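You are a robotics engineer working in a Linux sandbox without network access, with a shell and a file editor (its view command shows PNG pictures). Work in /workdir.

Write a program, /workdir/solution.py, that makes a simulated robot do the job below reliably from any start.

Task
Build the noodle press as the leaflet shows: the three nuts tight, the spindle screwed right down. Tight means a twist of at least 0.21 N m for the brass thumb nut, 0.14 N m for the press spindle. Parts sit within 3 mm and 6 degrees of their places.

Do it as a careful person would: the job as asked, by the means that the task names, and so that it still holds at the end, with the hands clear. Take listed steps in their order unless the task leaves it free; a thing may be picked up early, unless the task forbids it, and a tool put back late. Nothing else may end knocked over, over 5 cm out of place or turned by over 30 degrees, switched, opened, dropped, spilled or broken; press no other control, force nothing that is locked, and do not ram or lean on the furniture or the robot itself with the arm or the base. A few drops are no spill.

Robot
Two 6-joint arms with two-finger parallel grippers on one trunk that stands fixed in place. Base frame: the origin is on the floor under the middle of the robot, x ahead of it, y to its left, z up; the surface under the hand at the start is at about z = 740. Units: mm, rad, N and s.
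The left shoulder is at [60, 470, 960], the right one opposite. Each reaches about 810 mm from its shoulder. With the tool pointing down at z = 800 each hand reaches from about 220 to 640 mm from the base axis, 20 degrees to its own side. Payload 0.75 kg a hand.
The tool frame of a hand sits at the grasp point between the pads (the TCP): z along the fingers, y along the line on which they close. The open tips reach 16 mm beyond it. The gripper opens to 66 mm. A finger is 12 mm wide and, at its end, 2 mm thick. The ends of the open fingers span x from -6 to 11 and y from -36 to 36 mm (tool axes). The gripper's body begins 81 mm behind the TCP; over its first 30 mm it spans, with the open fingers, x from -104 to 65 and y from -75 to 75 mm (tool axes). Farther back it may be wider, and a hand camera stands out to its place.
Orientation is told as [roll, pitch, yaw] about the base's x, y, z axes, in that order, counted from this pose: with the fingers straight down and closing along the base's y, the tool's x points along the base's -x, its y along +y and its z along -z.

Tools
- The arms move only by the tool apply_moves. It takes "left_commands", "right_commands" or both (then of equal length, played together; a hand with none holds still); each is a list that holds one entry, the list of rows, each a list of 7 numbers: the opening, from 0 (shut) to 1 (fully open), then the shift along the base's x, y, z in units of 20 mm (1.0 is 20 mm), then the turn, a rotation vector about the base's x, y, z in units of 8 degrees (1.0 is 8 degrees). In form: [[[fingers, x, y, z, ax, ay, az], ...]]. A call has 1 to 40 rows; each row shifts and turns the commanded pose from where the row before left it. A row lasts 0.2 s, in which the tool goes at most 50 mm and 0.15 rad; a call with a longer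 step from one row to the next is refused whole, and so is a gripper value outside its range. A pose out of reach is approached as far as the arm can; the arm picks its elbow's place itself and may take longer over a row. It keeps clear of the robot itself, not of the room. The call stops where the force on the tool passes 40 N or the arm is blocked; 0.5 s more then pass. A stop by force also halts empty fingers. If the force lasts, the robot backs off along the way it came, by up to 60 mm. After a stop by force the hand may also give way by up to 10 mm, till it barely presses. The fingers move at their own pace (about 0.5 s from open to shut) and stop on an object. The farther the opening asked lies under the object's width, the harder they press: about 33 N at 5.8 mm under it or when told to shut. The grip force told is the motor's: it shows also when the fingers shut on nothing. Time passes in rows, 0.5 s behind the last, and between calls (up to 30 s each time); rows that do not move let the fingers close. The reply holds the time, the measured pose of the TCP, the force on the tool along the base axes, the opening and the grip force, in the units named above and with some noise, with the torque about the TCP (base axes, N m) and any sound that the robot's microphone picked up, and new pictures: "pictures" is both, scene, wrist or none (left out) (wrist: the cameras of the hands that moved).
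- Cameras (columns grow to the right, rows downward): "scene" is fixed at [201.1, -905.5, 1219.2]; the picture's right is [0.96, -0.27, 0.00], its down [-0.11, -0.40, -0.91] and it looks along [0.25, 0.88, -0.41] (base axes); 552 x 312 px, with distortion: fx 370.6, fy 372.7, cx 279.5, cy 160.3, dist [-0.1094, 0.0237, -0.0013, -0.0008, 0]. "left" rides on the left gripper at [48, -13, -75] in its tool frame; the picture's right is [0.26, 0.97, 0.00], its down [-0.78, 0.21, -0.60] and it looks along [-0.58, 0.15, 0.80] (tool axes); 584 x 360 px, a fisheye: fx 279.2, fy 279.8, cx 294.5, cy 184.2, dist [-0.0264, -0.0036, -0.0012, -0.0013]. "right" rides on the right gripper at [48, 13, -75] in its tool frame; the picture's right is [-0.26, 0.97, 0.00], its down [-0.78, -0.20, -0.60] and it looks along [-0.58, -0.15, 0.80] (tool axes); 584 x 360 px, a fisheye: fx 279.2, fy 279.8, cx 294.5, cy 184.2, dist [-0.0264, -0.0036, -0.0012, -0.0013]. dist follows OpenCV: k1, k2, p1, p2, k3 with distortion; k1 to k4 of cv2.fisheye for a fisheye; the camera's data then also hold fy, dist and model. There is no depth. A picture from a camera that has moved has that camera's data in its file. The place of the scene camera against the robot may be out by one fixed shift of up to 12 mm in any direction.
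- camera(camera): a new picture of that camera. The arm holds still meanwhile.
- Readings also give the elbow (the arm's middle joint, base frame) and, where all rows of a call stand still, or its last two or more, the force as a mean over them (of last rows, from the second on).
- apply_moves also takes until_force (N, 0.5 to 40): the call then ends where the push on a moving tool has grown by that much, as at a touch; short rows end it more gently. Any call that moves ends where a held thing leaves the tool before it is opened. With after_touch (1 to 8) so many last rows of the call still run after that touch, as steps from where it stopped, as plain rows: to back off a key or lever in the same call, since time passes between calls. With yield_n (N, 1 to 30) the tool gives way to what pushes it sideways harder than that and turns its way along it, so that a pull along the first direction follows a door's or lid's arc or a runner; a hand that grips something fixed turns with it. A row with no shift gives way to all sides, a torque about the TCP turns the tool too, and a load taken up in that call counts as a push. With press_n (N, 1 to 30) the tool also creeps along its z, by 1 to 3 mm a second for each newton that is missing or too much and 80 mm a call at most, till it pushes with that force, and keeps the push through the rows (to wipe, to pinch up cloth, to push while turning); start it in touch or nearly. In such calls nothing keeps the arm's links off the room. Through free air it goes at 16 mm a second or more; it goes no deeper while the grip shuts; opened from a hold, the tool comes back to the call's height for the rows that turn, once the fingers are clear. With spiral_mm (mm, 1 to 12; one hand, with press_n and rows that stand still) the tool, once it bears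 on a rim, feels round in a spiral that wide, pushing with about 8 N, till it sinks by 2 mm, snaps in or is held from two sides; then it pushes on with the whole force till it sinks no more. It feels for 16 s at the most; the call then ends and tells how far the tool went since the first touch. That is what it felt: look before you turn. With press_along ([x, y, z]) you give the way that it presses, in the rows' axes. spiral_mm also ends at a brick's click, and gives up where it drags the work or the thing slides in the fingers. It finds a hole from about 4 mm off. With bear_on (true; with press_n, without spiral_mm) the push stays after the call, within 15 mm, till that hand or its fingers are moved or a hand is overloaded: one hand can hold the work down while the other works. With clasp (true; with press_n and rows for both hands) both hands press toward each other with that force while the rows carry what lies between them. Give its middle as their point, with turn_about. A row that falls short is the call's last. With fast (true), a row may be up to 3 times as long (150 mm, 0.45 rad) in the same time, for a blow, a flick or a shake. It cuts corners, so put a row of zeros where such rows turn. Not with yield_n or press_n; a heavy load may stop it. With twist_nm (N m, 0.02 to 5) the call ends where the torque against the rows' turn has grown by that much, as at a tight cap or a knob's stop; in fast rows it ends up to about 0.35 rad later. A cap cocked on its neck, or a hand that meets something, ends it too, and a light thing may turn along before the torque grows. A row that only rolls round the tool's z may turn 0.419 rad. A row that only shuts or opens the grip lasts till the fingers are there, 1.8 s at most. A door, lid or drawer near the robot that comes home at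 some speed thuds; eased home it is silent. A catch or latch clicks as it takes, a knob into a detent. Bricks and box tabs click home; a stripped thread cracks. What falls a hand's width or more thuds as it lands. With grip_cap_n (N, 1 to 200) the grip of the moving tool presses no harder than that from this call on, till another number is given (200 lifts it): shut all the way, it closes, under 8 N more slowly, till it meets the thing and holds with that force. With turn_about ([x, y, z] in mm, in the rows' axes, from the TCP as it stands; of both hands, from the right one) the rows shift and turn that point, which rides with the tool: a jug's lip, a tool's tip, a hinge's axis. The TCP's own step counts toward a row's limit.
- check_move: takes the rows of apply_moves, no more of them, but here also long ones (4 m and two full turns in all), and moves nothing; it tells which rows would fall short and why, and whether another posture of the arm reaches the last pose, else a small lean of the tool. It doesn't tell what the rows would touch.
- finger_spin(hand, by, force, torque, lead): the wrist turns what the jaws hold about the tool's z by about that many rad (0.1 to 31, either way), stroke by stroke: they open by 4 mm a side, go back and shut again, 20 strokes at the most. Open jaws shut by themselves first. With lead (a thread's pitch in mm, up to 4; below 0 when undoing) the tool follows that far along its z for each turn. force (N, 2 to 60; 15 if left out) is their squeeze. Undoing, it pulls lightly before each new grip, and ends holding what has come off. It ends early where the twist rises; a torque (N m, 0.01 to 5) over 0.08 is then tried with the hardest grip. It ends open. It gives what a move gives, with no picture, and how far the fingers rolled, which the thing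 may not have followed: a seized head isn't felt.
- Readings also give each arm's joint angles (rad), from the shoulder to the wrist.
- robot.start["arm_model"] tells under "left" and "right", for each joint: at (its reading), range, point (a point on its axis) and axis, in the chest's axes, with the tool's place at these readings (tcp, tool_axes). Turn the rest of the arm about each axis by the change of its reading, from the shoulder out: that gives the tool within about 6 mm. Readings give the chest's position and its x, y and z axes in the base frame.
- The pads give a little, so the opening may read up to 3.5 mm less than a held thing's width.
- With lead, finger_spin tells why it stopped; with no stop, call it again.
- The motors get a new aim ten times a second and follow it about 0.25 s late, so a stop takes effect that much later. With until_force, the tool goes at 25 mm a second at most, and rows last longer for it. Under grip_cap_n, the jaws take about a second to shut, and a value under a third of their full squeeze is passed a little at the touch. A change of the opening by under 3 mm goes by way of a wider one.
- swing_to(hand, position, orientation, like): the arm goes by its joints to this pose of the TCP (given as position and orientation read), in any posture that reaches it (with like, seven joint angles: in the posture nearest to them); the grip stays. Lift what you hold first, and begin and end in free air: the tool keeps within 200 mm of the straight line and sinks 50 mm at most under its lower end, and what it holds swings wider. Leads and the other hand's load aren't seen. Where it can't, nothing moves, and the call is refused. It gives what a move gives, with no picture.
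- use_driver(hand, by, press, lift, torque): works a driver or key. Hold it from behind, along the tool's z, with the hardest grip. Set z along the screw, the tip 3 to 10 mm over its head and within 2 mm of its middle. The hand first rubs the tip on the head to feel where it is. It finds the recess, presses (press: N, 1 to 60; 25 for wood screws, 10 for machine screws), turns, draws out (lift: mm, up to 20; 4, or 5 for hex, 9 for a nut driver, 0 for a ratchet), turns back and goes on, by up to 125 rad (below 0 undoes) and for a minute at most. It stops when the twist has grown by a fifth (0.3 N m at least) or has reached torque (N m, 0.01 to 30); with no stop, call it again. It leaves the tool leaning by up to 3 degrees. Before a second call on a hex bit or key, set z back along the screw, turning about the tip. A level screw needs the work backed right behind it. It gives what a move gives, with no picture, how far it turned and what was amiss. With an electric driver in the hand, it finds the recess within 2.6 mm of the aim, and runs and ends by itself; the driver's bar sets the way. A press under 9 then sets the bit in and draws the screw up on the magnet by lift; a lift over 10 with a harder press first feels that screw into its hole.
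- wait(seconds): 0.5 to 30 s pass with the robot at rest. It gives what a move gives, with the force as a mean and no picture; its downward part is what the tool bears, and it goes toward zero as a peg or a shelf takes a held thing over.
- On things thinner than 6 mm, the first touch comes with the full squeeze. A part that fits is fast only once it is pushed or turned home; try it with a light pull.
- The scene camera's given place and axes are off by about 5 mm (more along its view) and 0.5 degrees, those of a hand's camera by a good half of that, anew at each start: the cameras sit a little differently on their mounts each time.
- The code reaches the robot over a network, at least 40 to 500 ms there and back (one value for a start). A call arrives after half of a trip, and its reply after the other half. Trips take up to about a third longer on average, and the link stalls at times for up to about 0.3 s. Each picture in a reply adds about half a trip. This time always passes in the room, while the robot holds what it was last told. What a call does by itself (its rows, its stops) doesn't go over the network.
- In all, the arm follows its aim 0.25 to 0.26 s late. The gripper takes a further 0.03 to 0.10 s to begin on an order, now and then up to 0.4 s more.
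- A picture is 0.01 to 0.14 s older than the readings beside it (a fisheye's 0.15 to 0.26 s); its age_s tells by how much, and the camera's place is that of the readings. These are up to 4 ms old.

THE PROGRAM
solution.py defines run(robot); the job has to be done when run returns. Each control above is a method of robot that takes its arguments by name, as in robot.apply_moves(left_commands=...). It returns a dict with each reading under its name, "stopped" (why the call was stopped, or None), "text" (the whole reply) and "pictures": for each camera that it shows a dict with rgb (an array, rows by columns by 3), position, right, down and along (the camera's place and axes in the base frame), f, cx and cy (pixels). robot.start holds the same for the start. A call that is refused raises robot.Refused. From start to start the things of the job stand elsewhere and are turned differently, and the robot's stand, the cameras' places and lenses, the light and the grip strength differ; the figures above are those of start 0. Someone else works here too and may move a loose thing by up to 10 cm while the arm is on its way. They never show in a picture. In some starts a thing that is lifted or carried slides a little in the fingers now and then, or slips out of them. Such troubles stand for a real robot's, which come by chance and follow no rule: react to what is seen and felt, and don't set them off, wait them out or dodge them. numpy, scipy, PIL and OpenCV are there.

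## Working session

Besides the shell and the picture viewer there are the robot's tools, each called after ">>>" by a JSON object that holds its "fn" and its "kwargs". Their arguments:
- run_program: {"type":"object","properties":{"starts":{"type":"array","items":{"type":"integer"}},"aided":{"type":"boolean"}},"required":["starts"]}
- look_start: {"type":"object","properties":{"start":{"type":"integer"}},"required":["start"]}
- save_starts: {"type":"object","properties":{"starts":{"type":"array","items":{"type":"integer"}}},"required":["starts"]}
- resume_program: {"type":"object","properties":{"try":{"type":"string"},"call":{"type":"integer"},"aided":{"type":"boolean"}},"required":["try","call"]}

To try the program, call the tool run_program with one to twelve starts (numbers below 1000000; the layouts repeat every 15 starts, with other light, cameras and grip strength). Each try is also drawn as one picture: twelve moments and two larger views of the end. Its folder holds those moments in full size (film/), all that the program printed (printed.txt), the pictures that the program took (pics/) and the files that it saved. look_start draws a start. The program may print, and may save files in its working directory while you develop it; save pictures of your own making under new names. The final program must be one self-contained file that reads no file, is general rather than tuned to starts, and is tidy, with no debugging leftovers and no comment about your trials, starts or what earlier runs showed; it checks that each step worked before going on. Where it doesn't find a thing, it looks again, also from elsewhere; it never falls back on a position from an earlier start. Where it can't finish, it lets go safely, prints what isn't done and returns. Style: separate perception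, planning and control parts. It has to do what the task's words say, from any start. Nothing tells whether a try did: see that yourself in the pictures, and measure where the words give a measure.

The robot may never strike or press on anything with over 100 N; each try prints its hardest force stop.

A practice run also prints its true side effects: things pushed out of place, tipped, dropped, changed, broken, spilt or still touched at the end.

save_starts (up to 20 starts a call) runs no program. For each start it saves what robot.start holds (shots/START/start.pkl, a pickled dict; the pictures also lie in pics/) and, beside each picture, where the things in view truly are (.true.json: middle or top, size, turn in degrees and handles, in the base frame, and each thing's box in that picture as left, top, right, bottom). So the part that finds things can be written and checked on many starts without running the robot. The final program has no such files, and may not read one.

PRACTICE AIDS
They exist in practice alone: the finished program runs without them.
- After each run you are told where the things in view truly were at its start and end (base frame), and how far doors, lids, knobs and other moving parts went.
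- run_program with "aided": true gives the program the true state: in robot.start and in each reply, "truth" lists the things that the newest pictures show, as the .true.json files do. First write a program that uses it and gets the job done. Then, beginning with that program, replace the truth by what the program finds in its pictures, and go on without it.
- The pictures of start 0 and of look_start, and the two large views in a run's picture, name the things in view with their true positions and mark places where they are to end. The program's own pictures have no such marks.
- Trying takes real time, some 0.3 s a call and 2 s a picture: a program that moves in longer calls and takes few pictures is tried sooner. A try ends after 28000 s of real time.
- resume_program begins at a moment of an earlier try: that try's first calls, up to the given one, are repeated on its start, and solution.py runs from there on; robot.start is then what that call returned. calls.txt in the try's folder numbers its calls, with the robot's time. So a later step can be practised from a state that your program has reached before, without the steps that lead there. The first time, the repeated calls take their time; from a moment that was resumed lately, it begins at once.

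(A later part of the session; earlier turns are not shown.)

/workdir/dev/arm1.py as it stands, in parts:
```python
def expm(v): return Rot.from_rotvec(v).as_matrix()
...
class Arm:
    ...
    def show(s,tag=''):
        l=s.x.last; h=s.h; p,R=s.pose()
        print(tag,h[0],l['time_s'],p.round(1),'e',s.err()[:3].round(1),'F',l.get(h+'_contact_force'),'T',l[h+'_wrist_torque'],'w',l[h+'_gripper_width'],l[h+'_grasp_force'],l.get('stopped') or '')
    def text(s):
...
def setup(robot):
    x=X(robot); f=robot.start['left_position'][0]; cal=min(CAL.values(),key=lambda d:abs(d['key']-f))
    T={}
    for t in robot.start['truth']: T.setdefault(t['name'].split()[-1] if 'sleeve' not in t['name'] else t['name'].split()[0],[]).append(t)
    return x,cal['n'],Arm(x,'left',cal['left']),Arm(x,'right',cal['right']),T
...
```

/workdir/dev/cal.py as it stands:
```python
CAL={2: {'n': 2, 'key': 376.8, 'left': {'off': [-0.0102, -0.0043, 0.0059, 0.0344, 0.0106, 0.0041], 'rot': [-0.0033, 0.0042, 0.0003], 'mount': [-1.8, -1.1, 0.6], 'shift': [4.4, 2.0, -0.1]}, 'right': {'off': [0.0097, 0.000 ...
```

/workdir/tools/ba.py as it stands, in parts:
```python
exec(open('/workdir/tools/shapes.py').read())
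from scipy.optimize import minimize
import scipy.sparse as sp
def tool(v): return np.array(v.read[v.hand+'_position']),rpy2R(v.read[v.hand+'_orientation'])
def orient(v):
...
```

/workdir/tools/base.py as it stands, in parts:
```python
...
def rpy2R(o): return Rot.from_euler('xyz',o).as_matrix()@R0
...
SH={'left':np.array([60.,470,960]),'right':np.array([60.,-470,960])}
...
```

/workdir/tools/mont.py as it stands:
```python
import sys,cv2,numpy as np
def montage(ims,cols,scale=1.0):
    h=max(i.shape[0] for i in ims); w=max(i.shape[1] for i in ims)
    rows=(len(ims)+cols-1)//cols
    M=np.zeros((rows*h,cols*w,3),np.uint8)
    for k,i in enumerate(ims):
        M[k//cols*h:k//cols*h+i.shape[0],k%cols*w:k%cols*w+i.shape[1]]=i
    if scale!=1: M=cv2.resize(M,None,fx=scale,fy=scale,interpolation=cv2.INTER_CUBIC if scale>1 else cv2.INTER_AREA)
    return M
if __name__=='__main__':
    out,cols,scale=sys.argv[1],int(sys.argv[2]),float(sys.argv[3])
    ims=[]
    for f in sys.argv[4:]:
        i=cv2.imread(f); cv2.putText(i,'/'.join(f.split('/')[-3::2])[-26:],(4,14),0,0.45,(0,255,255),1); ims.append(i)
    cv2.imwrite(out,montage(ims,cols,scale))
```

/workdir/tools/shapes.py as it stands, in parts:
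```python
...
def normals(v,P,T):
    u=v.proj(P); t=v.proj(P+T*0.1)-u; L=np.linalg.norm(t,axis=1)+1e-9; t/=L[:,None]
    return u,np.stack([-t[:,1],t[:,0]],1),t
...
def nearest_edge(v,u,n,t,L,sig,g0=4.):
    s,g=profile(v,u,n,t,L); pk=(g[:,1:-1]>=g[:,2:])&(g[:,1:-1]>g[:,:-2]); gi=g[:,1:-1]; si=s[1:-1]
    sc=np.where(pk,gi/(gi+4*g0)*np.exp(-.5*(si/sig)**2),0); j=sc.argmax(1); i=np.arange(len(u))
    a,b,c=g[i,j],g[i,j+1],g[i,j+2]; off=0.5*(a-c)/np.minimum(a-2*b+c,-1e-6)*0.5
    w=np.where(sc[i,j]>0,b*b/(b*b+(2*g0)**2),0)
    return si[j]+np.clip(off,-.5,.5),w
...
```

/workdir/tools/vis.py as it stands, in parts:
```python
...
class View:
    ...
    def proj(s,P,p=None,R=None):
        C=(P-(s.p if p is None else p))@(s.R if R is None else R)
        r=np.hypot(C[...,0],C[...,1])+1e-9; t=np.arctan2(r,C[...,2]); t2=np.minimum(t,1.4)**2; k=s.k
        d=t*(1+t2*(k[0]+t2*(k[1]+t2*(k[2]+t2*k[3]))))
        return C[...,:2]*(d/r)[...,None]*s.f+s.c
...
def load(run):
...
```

View /workdir/view/a.png

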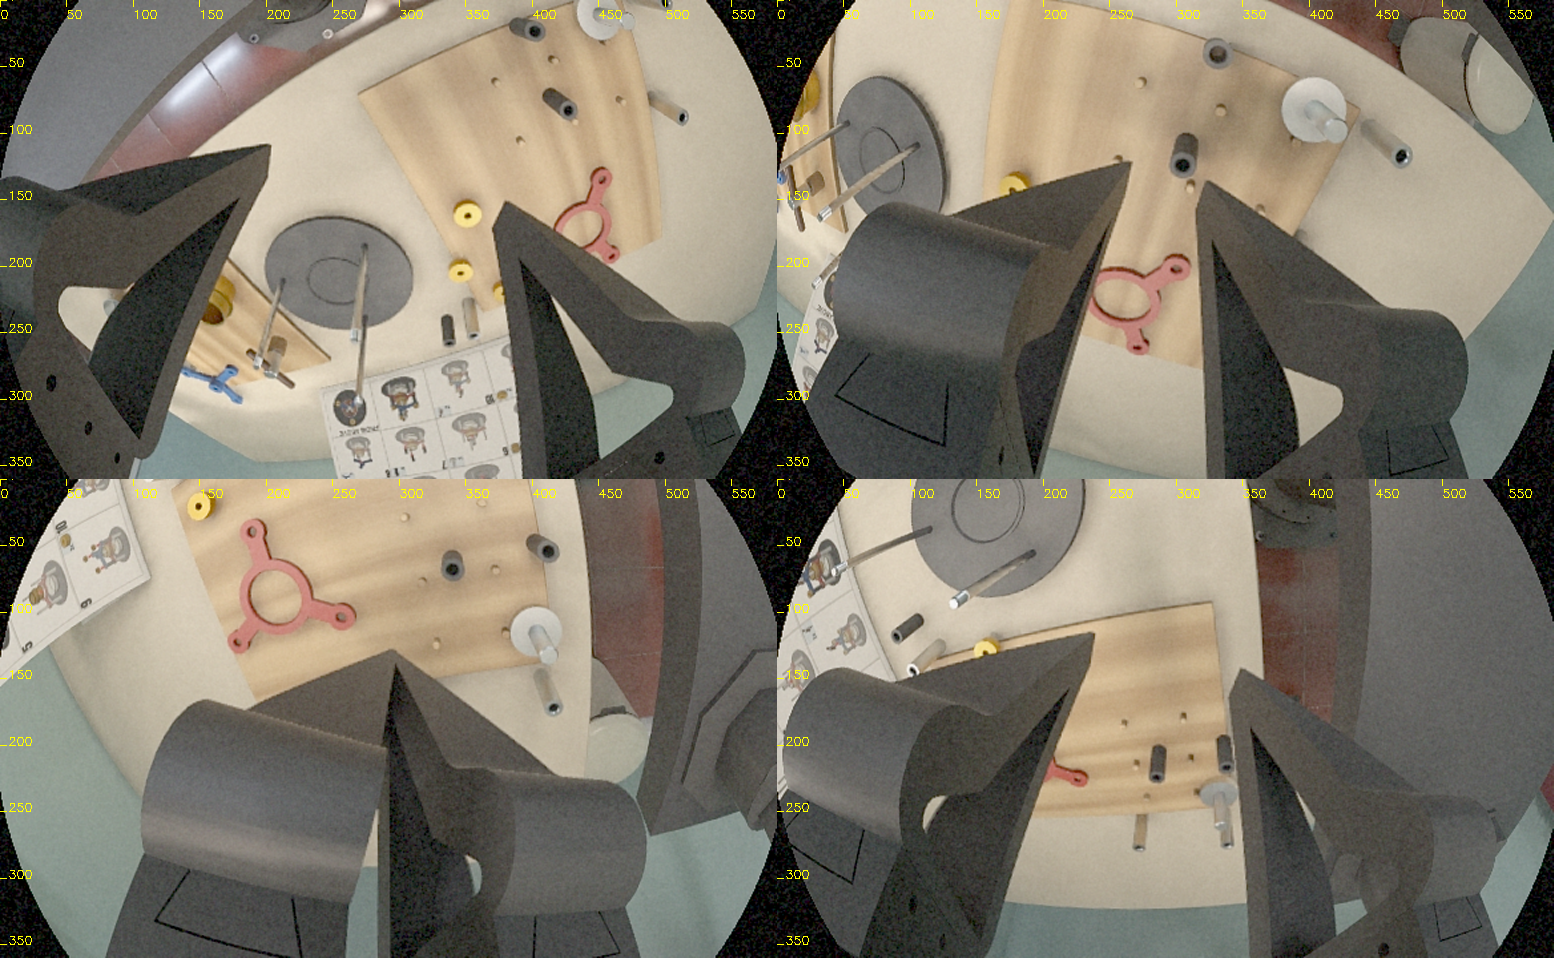

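```bash
mkdir -p /workdir/src; cd /workdir; cat > src/10_geometry.py <<'E'
# ======================================================================================
# Geometry: poses are 4 x 4 matrices, twists are (rotation vector, shift); mm and rad
# ======================================================================================

X, Y, Z = np.eye(3)
TURN = 2 * np.pi


def unit(v):
    v = np.asarray(v, float)
    return v / (np.linalg.norm(v, axis=-1, keepdims=True) + 1e-12)


def length(v):
    return np.linalg.norm(v, axis=-1)


def heading(v):
    return math.atan2(v[1], v[0])


def wrapped(angle, period=TURN):
    return (angle + period / 2) % period - period / 2


def rot_x(a):
    c, s = math.cos(a), math.sin(a)
    return np.array([[1, 0, 0], [0, c, -s], [0, s, c]])


def rot_y(a):
    c, s = math.cos(a), math.sin(a)
    return np.array([[c, 0, s], [0, 1, 0], [-s, 0, c]])


def rot_z(a):
    c, s = math.cos(a), math.sin(a)
    return np.array([[c, -s, 0], [s, c, 0], [0, 0, 1]])


def rotation(vector):
    return cv2.Rodrigues(np.array(vector, float))[0]


def rotation_vector(R):
    return Rotation.from_matrix(R).as_rotvec()


def swing(a, b):
    """The shortest rotation that takes direction a to direction b."""
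    axis = np.cross(a, b)
    angle = math.atan2(length(axis), np.dot(a, b))
    return rotation(angle * unit(axis if length(axis) > 1e-9 else np.cross(a, [0.6, 0.8, 0.1])))


def pose(R=np.eye(3), p=(0, 0, 0)):
    T = np.eye(4)
    T[:3, :3], T[:3, 3] = R, p
    return T


def inverse(T):
    return pose(T[:3, :3].T, -T[:3, 3] @ T[:3, :3])


def carried(T, points):
    return points @ T[:3, :3].T + T[:3, 3]


def shifted(T, shift):
    return pose(T[:3, :3], T[:3, 3] + shift)


def nudged(T, twist):
    """T turned about its own origin and shifted, both along the outer axes."""
    return pose(rotation(twist[:3]) @ T[:3, :3], T[:3, 3] + twist[3:])


def twist_between(A, B):
    """The twist for which nudged(A, twist) is B."""
    return np.r_[rotation_vector(B[:3, :3] @ A[:3, :3].T), B[:3, 3] - A[:3, 3]]


def tilt_of(T):
    return math.acos(min(1.0, max(-1.0, T[2, 2])))


def circle(count, phase=0.5):
    a = (np.arange(count) + phase) * TURN / count
    return np.stack([np.cos(a), np.sin(a), 0 * a], 1)


def grid(*axes):
    return np.stack(np.meshgrid(*axes, indexing="ij"), -1).reshape(-1, len(axes)).astype(float)


def span(reach, step):
    """Steps to either side of zero."""
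    count = int(reach / step + 1e-6)
    return np.arange(-count, count + 1) * step


# ======================================================================================
# The robot: arm kinematics and the shape of a hand
# ======================================================================================

HANDS = ("left", "right")
SIDE = {"left": 1, "right": -1}
SHOULDER = {hand: np.array([60.0, 470.0 * SIDE[hand], 960.0]) for hand in HANDS}
UPPER_ARM, ELBOW_BEND = math.hypot(300, 60), math.atan2(60, 300)
FOREARM, HAND_LENGTH = 300.0, 199.7
JOINT_LIMITS = np.array([[-3.05, -1.81, 0.035, -3.05, -1.83, -3.05], [3.05, 1.22, 3.10, 3.05, 2.19, 3.05]])
TOOL_DOWN = np.diag([-1.0, 1.0, -1.0])
FULL_OPENING = 66.0


def forward(hand, q):
    """Elbow, wrist and tool pose at the joint angles q."""
    s = -SIDE[hand]
    waist = rot_z(s * q[0])
    elbow = SHOULDER[hand] + waist @ rot_y(q[1] + ELBOW_BEND)[:, 2] * UPPER_ARM
    fore = waist @ rot_y(q[1] + q[2])
    wrist = elbow + fore[:, 2] * FOREARM
    R = fore @ rot_z(s * q[3]) @ rot_y(q[4]) @ rot_z(s * q[5])
    return elbow, wrist, pose(R, wrist + R[:, 2] * HAND_LENGTH)


def backward(hand, T):
    """Joint angles for a tool pose with the elbow up, or None if it lies out of reach."""
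    s = -SIDE[hand]
    w = T[:3, 3] - T[:3, 2] * HAND_LENGTH - SHOULDER[hand]
    d = math.sqrt(w @ w)
    if not 50 < d < UPPER_ARM + FOREARM - 0.01:
        return None
    q0, slope = heading(w), math.atan2(math.hypot(w[0], w[1]), w[2])
    q1 = slope - math.acos((UPPER_ARM ** 2 + d * d - FOREARM ** 2) / (2 * UPPER_ARM * d)) - ELBOW_BEND
    q2 = slope + math.acos((FOREARM ** 2 + d * d - UPPER_ARM ** 2) / (2 * FOREARM * d)) - q1
    M = (rot_z(q0) @ rot_y(q1 + q2)).T @ T[:3, :3]
    return np.array([s * q0, q1, q2, s * heading(M[:, 2]), tilt_of(M), s * math.atan2(M[2, 1], -M[2, 0])])


def outward(hand, p, lean=0.0, roll=0.0):
    """Tool pose at p with the fingers leaning away from the shoulder."""
    return pose(rot_z(heading(p - SHOULDER[hand])) @ rot_y(np.pi - lean) @ rot_z(roll), p)


def pose_reading(reply, hand):
    R = Rotation.from_euler("xyz", reply[hand + "_orientation"]).as_matrix() @ TOOL_DOWN
    return pose(R, reply[hand + "_position"])


def joint_reading(reply, hand, tool=None):
    """The coarse joint readings, sharpened by the finer reading of the tool's pose."""
    q = np.delete(np.array(reply[hand + "_joint angles"], float), 2)
    tool = pose_reading(reply, hand) if tool is None else tool
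    weight = np.repeat([1 / 0.001, 1 / 0.2], 3)
    here = forward(hand, q)[2]
    J = np.stack([twist_between(here, forward(hand, q + d)[2]) for d in np.eye(6) * 1e-4], 1) * weight[:, None] / 1e-4
    return q + np.linalg.solve(J.T @ J + np.eye(6) / 0.003 ** 2, J.T @ (twist_between(here, tool) * weight))


def camera_pose(picture):
    u, _, vt = np.linalg.svd(np.array([picture["right"], picture["down"], picture["along"]], float).T)
    return pose(u @ vt, picture["position"])


class Calibration:
    """What lies between an arm's readings and the true places of its tool and camera.

    The values are six joint offsets, a shift of the shoulder and a twist of the camera on its mount.
    """

    SPREAD = np.r_[np.radians([1.2, 0.4, 0.4, 3, 2.2, 3]), 7, 5, 4, np.radians([0.3] * 3), 2.5, 2.5, 2.5]

    def __init__(self, hand, start):
        self.hand = hand
        self.values = np.zeros(15)
        self.told_mount = inverse(pose_reading(start, hand)) @ camera_pose(start["pictures"][hand])

    def tool(self, q, values=None):
        values = self.values if values is None else values
        return shifted(forward(self.hand, q + values[:6])[2], values[6:9])

    def joints(self, T):
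        q = backward(self.hand, shifted(T, -self.values[6:9]))
        return None if q is None else q - self.values[:6]

    def mount(self, values=None):
        return nudged(self.told_mount, (self.values if values is None else values)[9:])

    def camera_slopes(self, q):
        """How the camera's pose changes with each of the values."""
        here = self.tool(q) @ self.mount()
        moved = [self.values + step for step in np.diag(self.SPREAD * 0.01)]
        return np.stack([twist_between(here, self.tool(q, v) @ self.mount(v)) for v in moved], 1) / (self.SPREAD * 0.01)
E
cat > src/00_head.py <<'E'
"""Builds the noodle press: perception, planning and control, then the job itself."""

import itertools
import math

import cv2
import numpy as np
from scipy.spatial import ConvexHull
from scipy.spatial.transform import Rotation

cv2.setNumThreads(1)


E
cat > /tmp/g1.py <<'E'
exec(open('/workdir/tools/shapes.py').read()); exec(open('/workdir/dev/cal.py').read())
from scipy.optimize import least_squares
views=[]
for n in CAL:
    V=load(f'runs/005_start{n}')
    for h in SH:
        W=[v for v in V if v.hand==h]
        for v in W[-7:]:
            p0,Ra=np.array(v.read[h+'_position']),rpy2R(v.read[h+'_orientation'])
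            v.mp=Ra.T@(v.p0-p0); v.mR=Ra.T@v.R0; v.w=v.read[h+'_gripper_width']; v.key=(n,h); v.img=cv2.GaussianBlur(v.rgb.astype(np.float32),(0,0),.6); views.append(v)
        mp=np.mean([v.mp for v in W[-7:]],0); mR=Rot.from_matrix([v.mR for v in W[-7:]]).mean().as_matrix()
        for v in W[-7:]: v.mp,v.mR=mp,mR
keys=sorted({v.key for v in views}); print(views[0].mp.round(2),views[0].mR.round(4))
m0=np.array([CAL[n][h]['rot']+CAL[n][h]['mount'] for n,h in keys])
# A x,z ; B x,z ; C x ; A' x,t ; K x,t ; y0
f0=np.array([7.5,15,-2.5,15.5,-12,7.5,1.,21.5,3.8,0.])
def lines(f):
    return [((f[0],f[9],f[1]),(f[2],f[9],f[3]),5,.2,.8),((f[2],f[9],f[3]),(f[4],f[9],-58),22,.04,.75),((f[5],f[6],15),(f[7],f[8],-43),16,.04,.6)]
def pts(f,w):
    P=[];T=[]
    for s in (1,-1):
        for a,b,n,lo,hi in lines(f):
            a=(np.array(a)+[0,w/2,0])*[1,s,1]; b=(np.array(b)+[0,w/2,0])*[1,s,1]
            P.append(a+(b-a)*np.linspace(lo,hi,n)[:,None]); T.append(np.tile((b-a)/np.linalg.norm(b-a),(n,1)))
    return np.vstack(P),np.vstack(T)
def put(v,m): v.p=v.mp+m[3:]; v.R=expm(m[:3])@v.mR
f=f0.copy(); M=m0.copy()
for L,sig in ((10,6),(6,3),(4,2),(3,1.2),(2,1)):
    obs=[]
    for v in views:
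        if v.w<10: continue
        put(v,M[keys.index(v.key)]); P,T=pts(f,v.w); u,n,t=normals(v,P,T); d,w=nearest_edge(v,u,n,t,L,sig,g0=10)
        w=w*(u[:,1]<350); obs.append((v,u+n*d[:,None],n,w))
    def res(x):
        ff=x[:10]; MM=x[10:].reshape(-1,6); out=[((MM-m0)/([.002]*3+[.8]*3)).ravel()*3,(ff-f0)/5]
        for v,u,n,w in obs:
            put(v,MM[keys.index(v.key)]); out.append(((v.proj(pts(ff,v.w)[0])-u)*n).sum(1)*w/.5)
        return np.concatenate(out)
    r=least_squares(res,np.r_[f,M.ravel()],loss='soft_l1',max_nfev=6,x_scale='jac'); f=r.x[:10]; M=r.x[10:].reshape(-1,6)
    print(f.round(2),np.median(abs(r.fun[82:]))*.5)
print(np.c_[np.degrees(M-m0)[:,:3],(M-m0)[:,3:]].round(2))
e=r.fun[82:].reshape(len(obs),2,-1)*.5; ws=np.array([o[0].w for o in obs])
print(np.median(e,0).round(1)); print([(w,np.median(abs(e[abs(ws-w)<3])).round(2)) for w in (20,40,66)])
pickle.dump((f,dict(zip(keys,M))),open('view/finger.pkl','wb'))
E
python /tmp/g1.py
```

```text
[ 49.01 -13.24 -75.28] [[ 2.562e-01 -7.759e-01 -5.764e-01]
 [ 9.666e-01  2.055e-01  1.531e-01]
 [-3.000e-04 -5.964e-01  8.027e-01]]
[-4.387e+01  1.575e+01 -2.290e+00  1.554e+01 -1.459e+01  9.160e+00
 -1.000e-02  2.602e+01  2.780e+00  5.000e-01] 0.7971764800533476
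[-1.350e+01  1.572e+01 -2.290e+00  1.553e+01 -1.460e+01  9.150e+00
 -2.000e-02  2.602e+01  2.790e+00  5.000e-01] 0.7387636870917978
[-35.81  14.1   -2.26  14.69 -14.97   8.99  -0.11  26.4    3.26   0.57] 0.4651816103303782
[-11.67  14.17  -2.25  14.55 -15.3    8.97  -0.18  26.58   3.6    0.61] 0.3102953538943311
[-75.92  11.68  -3.13  14.85 -15.88   9.03  -0.1   26.98   4.15   0.98] 0.2004121677508588
[[ 0.73 -0.46 -0.97 -0.15  0.3   0.58]
 [-0.91  0.05  1.04  0.06 -0.72  0.1 ]
 [ 1.03  0.2  -0.43  0.7   0.37 -0.45]
 [-0.93  0.28  0.54  0.15 -0.56 -1.05]
 [ 1.31  0.08 -0.4  -0.93  0.3  -0.7 ]
 [-0.89 -0.02  0.78  0.2  -1.22  1.62]
 [ 0.87  0.28 -0.39  0.42  0.02 -0.84]
 [-0.8  -0.48  0.91 -0.46 -0.77  1.41]
 [ 1.27  0.33 -0.59  0.36  0.11 -1.15]
 [-0.92 -0.23  0.59 -1.1  -1.12 -2.25]
 [ 0.58  0.26 -0.89 -0.81  1.27 -1.12]
 [-0.03 -0.55  0.73  1.06 -0.62  0.24]]
[[-0.  -0.  -0.   0.   0.  -0.2 -0.4 -0.3 -0.2 -0.1  0.   0.  -0.  -0.
  -0.   0.  -0.   0.  -0.  -0.  -0.  -0.  -0.  -0.  -0.  -0.  -0.  -0.1
   0.1  0.2  0.2  0.1  0.2  0.1  0.  -0.   0.   0.  -0.  -0.  -0.  -0.
  -0. ]
 [ 0.   0.   0.  -0.  -0.   0.5  0.4  0.3  0.2  0.  -0.1 -0.1 -0.   0.
   0.   0.   0.   0.   0.   0.   0.   0.   0.   0.   0.   0.   0.   0.1
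   0.1 -0.1 -0.  -0.1 -0.1 -0.1 -0.   0.   0.   0.   0.   0.   0.   0.
   0. ]]
[(20, np.float64(0.17)), (40, np.float64(0.25)), (66, np.float64(0.2))]
```

```bash
cd /workdir; python - <<'E'
s=open('/tmp/g1.py').read()
a=s.index("# A x,z"); b=s.index("def put")
s=s[:a]+'''
# per finger (camera side first): B(x,t,z) C(x,t) A(x,t,z) K(x,t)
f0=np.array([-3,.5,15,-15,1, 8,1,15,26,6]*2,float); NF=20
def pts(f,w,hand):
    P=[];T=[]; sg=-1 if hand=='left' else 1
    for s,g in ((sg,f[:10]),(-sg,f[10:])):
        B,C,A,K=g[:3],np.r_[g[3:5],-58],g[5:8],np.r_[g[8:10],-43]
        for a,b,n,lo,hi in ((A,B,5,.25,.75),(B,C,22,.04,.75),(A,K,16,.06,.6)):
            a=(a+[0,w/2,0])*[1,s,1]; b=(b+[0,w/2,0])*[1,s,1]
            P.append(a+(b-a)*np.linspace(lo,hi,n)[:,None]); T.append(np.tile((b-a)/np.linalg.norm(b-a),(n,1)))
    return np.vstack(P),np.vstack(T)
'''+s[b:]
s=s.replace("pts(f,v.w)","pts(f,v.w,v.hand)").replace("pts(ff,v.w)","pts(ff,v.w,v.hand)").replace("x[:10]","x[:NF]").replace("x[10:]","x[NF:]").replace("fun[82:]","fun[92:]").replace("(ff-f0)/5","(ff-f0)/.5").replace("ravel()*3","ravel()*6")
s=s.replace("((10,6),(6,3),(4,2),(3,1.2),(2,1))","((14,8),(10,6),(6,3),(4,2),(3,1.2),(2,1))").replace("loss='soft_l1'","loss=lambda z:np.array([np.r_[z[:92],2*(np.sqrt(1+z[92:])-1)],np.r_[np.ones(92),(1+z[92:])**-.5],np.zeros(len(z))])")
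s+='''
ims=[]
for v in [views[i] for i in (3,4,6,10,11,13)]:
    put(v,M[keys.index(v.key)]); im=cv2.resize(((v.rgb[80:,100:500,::-1]/255.)**0.5*255).astype('uint8'),None,fx=1.3,fy=1.3,interpolation=cv2.INTER_CUBIC)
    for q in (v.proj(pts(f,v.w,v.hand)[0])-[100,80]+.5)*1.3-.5: cv2.circle(im,(int(q[0]*8),int(q[1]*8)),8,(0,255,0),-1,cv2.LINE_AA,3)
    ims.append(im)
cv2.imwrite('view/a.png',montage(ims,3))
'''
open('/tmp/g1.py','w').write("import numpy as np\nnp.set_printoptions(suppress=True,linewidth=200)\n"+s)
E
python /tmp/g1.py
```

```text
[ 49.01 -13.24 -75.28] [[ 0.2562 -0.7759 -0.5764]
 [ 0.9666  0.2055  0.1531]
 [-0.0003 -0.5964  0.8027]]
[ -2.4    0.46  15.66 -21.35   4.97   9.37   0.05  14.81  28.08   5.27  -1.58  -0.14  14.84 -25.35   5.96   8.2    0.5   16.27  23.33  15.4 ] 0.2220668019015608
[ -1.7    0.23  15.   -26.05   6.87   9.35   0.06  14.48  28.5    4.35  -1.51  -0.13  15.   -26.61   6.53   8.07   0.68  16.66  23.07  15.79] 0.1873597025523306
[ -1.7    0.23  15.01 -26.5    7.05   9.42   0.04  14.31  28.58   3.96  -1.49  -0.15  14.94 -26.64   6.55   8.02   0.73  16.77  23.02  15.96] 0.1736013462931463
[ -1.68   0.23  14.96 -26.57   7.07   9.34   0.09  14.54  28.63   3.62  -1.48  -0.15  14.94 -26.63   6.55   8.02   0.73  16.78  23.02  15.94] 0.16658441881263056
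[ -1.63   0.21  14.94 -26.6    7.08   9.27   0.14  14.75  28.64   3.42  -1.48  -0.15  14.93 -26.63   6.55   8.02   0.73  16.77  23.02  15.94] 0.16000093544596666
[ -1.62   0.21  14.94 -26.59   7.07   9.25   0.15  14.77  28.64   3.37  -1.47  -0.15  14.94 -26.63   6.55   8.03   0.73  16.76  23.04  15.85] 0.1548904392297854
[[ 0.03 -0.02 -0.06 -0.42  0.08  0.31]
 [-0.03  0.02  0.07  0.49 -0.31  0.09]
 [-0.    0.02  0.03  1.07 -0.83 -0.19]
 [ 0.01  0.01  0.    0.7   0.49 -0.68]
 [ 0.01 -0.02  0.04 -0.67 -1.31 -0.39]
 [ 0.01  0.03  0.    0.46 -0.58  1.42]
 [-0.03  0.01  0.05  0.94 -1.09 -0.59]
 [-0.04 -0.02  0.01 -0.75 -0.43  1.23]
 [ 0.02  0.03  0.02  1.   -1.33 -0.65]
 [ 0.01 -0.07  0.01 -1.09 -0.03 -2.06]
 [-0.02 -0.   -0.05 -0.13  1.06 -0.84]
 [ 0.    0.    0.06 -0.23 -1.7   1.42]]
[[-0.   0.   0.   0.  -0.  -0.   0.   0.   0.   0.   0.  -0.   0.  -0.   0.1  0.   0.1  0.1  0.1  0.1  0.1  0.   0.1  0.1  0.1  0.1  0.   0.  -0.   0.   0.   0.1  0.1  0.   0.   0.  -0.   0.   0.
  -0.  -0.   0.   0. ]
 [ 0.  -0.  -0.1 -0.  -0.  -0.1 -0.1 -0.1 -0.1 -0.1 -0.1 -0.1 -0.  -0.1 -0.1 -0.  -0.1 -0.  -0.  -0.   0.  -0.   0.  -0.   0.   0.   0.  -0.1 -0.  -0.1  0.   0.  -0.   0.   0.   0.   0.   0.   0.
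   0.1  0.   0.1  0.1]]
[(20, np.float64(0.29)), (40, np.float64(0.15)), (66, np.float64(0.14))]
```

View /workdir/view/a.png

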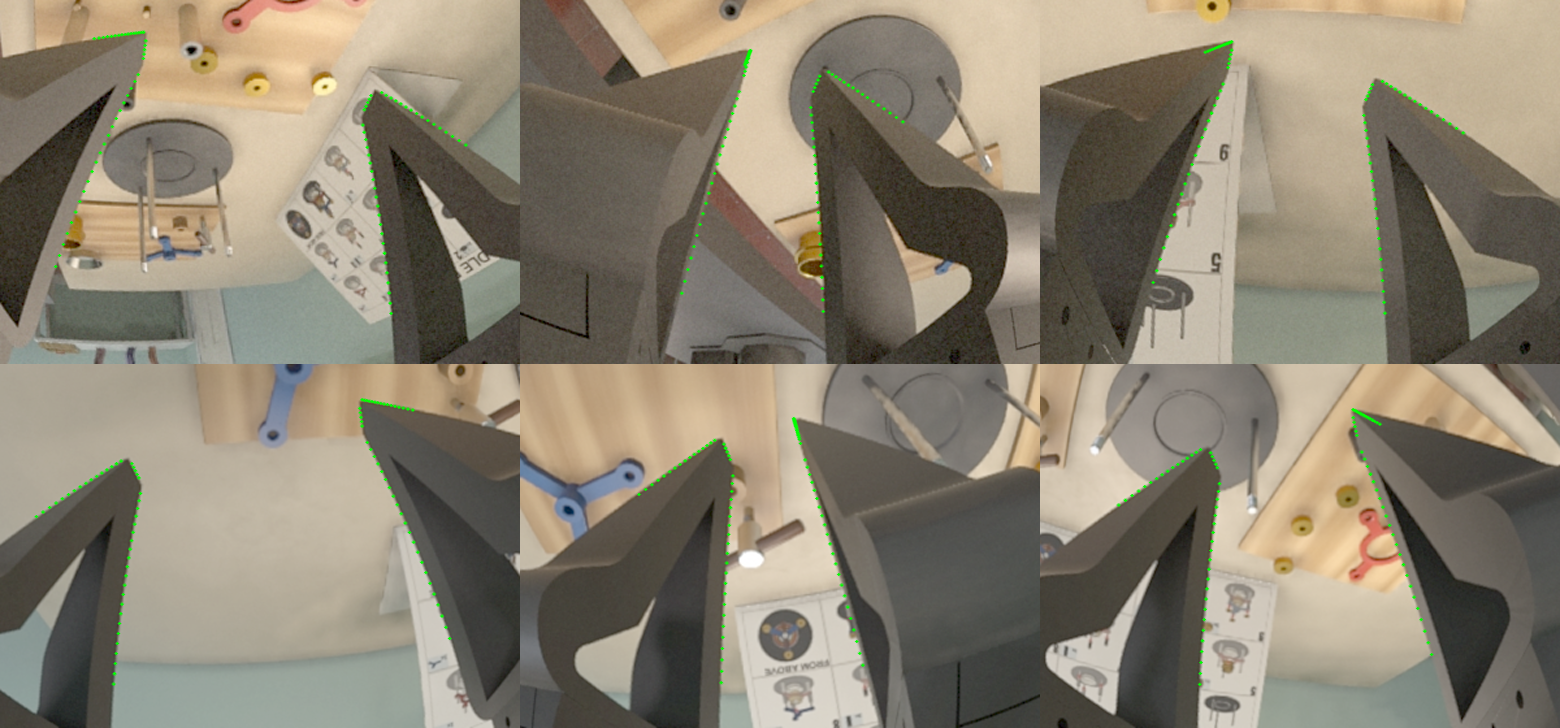

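```bash
cd /workdir; python - <<'E'
s=open('/tmp/g1.py').read()
s=s.replace("f0=np.array([-3,.5,15,-15,1, 8,1,15,26,6]*2,float)","f0=np.array([-1.55,0,14.95,-26.6,6.8, 8.6,.4,15.5,23,16]*2,float)").replace("((sg,f[:10]),(-sg,f[10:]))","((sg,f[:10]),(-sg,f[:10]))").replace("((14,8),(10,6),","((14,8),(14,8),(10,6),")
s=s[:s.index("ims=[]")]+'''
def mask(v,k):
    m=np.zeros((360,584),np.uint8); g=f[:10]
    a=np.linspace(0,6.28,16); kn=[(k[0]+k[2]*np.cos(t),y,k[1]+k[2]*np.sin(t)) for t in a for y in (k[3],k[4])]
    wedge=[g[:3],g[5:8],(g[3],g[4],-58),(g[8],g[9],-43),(g[8],k[3],-43),(-26,30,-58),(k[5],k[3],-58),(k[5],30,-58)]
    base=[(x,y,z) for x in (-30,k[5]) for y in (k[6],k[7]) for z in (-58,-85)]
    for s in (1,-1):
        for H in (wedge,kn,base):
            H=(np.array(H,float)+[0,v.w/2,0])*[1,s,1]; P=np.vstack([H[:,None]*t+H[None]*(1-t) for t in (0,.25,.5)]).reshape(-1,3)
            cv2.fillConvexPoly(m,cv2.convexHull(np.round(v.proj(P)*8).astype(np.int32)),1,8,3)
    return m
W=views[::1]
for v in W:
    put(v,M[keys.index(v.key)]); g=cv2.GaussianBlur(v.rgb.astype(np.float32).sum(2),(0,0),1); v.br=(g>0.75*np.percentile(g,90)); v.dk=g<0.45*np.percentile(g,90)
W=[v for v in W if v.w<60]+W[::12]
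def cost(k): return sum(((m:=mask(v,k))&v.br).sum()*1.0+((m==0)&v.dk).sum()*.3 for v in W)
k=np.array([19,-52,9,5,33,22,7,36.]); c=cost(k)
for st in (2,1,.5):
    for rep in range(3):
        for i in range(len(k)):
            for d in (st,-st):
                kk=k.copy(); kk[i]+=d; cc=cost(kk)
                if cc<c: k,c=kk,cc
print(k)
ims=[]
for v in [views[i] for i in (3,4,5,10,11,13)]:
    put(v,M[keys.index(v.key)]); im=((v.rgb[...,::-1]/255.)**0.5*255).astype('uint8').copy()
    cv2.drawContours(im,cv2.findContours(mask(v,k),1,1)[0],-1,(0,255,0),1); ims.append(im)
cv2.imwrite('view/a.png',montage(ims,3,.9))
'''
open('/tmp/g2.py','w').write(s)
E
python /tmp/g2.py | tail -22
```

```text
[ -1.39  -0.09  14.47 -27.66   7.23   8.33   0.44  16.39  19.83  27.63  -1.55   0.    14.95 -26.6    6.8    8.6    0.4   15.5   23.    16.  ] 0.14436713606653157
[ -1.38  -0.09  14.45 -27.66   7.23   8.33   0.43  16.4   19.84  27.61  -1.55   0.    14.95 -26.6    6.8    8.6    0.4   15.5   23.    16.  ] 0.1423696975086186
[ -1.38  -0.1   14.45 -27.66   7.23   8.33   0.43  16.38  19.84  27.61  -1.55   0.    14.95 -26.6    6.8    8.6    0.4   15.5   23.    16.  ] 0.14170799234899015
[ -1.37  -0.1   14.44 -27.66   7.23   8.33   0.43  16.38  19.83  27.61  -1.55   0.    14.95 -26.6    6.8    8.6    0.4   15.5   23.    16.  ] 0.13999733910042494
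[[ 0.04 -0.01 -0.1  -0.6   0.24  0.15]
 [-0.03  0.01  0.07  0.47 -0.48  0.28]
 [ 0.01  0.02 -0.01  0.96 -0.68 -0.18]
 [ 0.01 -0.    0.01  0.69  0.33 -0.48]
 [ 0.01 -0.02  0.02 -0.77 -1.14 -0.4 ]
 [ 0.01  0.04  0.01  0.37 -0.74  1.44]
 [-0.01  0.01  0.01  0.84 -0.92 -0.54]
 [-0.05 -0.01  0.09 -0.97 -0.51  1.06]
 [ 0.01  0.02  0.04  1.04 -1.18 -0.47]
 [ 0.01 -0.07  0.03 -1.2  -0.18 -2.05]
 [-0.02 -0.01 -0.06 -0.09  1.24 -0.57]
 [-0.02  0.01  0.12 -0.43 -1.88  1.37]]
[[ 0.1  0.1  0.   0.  -0.   0.   0.   0.  -0.   0.  -0.  -0.   0.1  0.   0.1  0.   0.1  0.1  0.1  0.1  0.1  0.1  0.1  0.   0.1  0.1  0.1 -0.   0.  -0.  -0.  -0.  -0.   0.  -0.   0.  -0.   0.  -0.1
   0.   0.  -0.   0. ]
 [ 0.   0.  -0.1 -0.  -0.1 -0.1 -0.1 -0.1 -0.1 -0.1 -0.1 -0.1 -0.1 -0.1 -0.1 -0.  -0.1 -0.  -0.  -0.   0.  -0.   0.   0.   0.   0.   0.1 -0.1 -0.  -0.  -0.  -0.   0.   0.   0.   0.   0.   0.   0.
   0.   0.1  0.   0.1]]
[(20, np.float64(0.2)), (40, np.float64(0.16)), (66, np.float64(0.12))]
[ 19.  -49.    7.5   5.5  27.   23.    8.   46.5]
```

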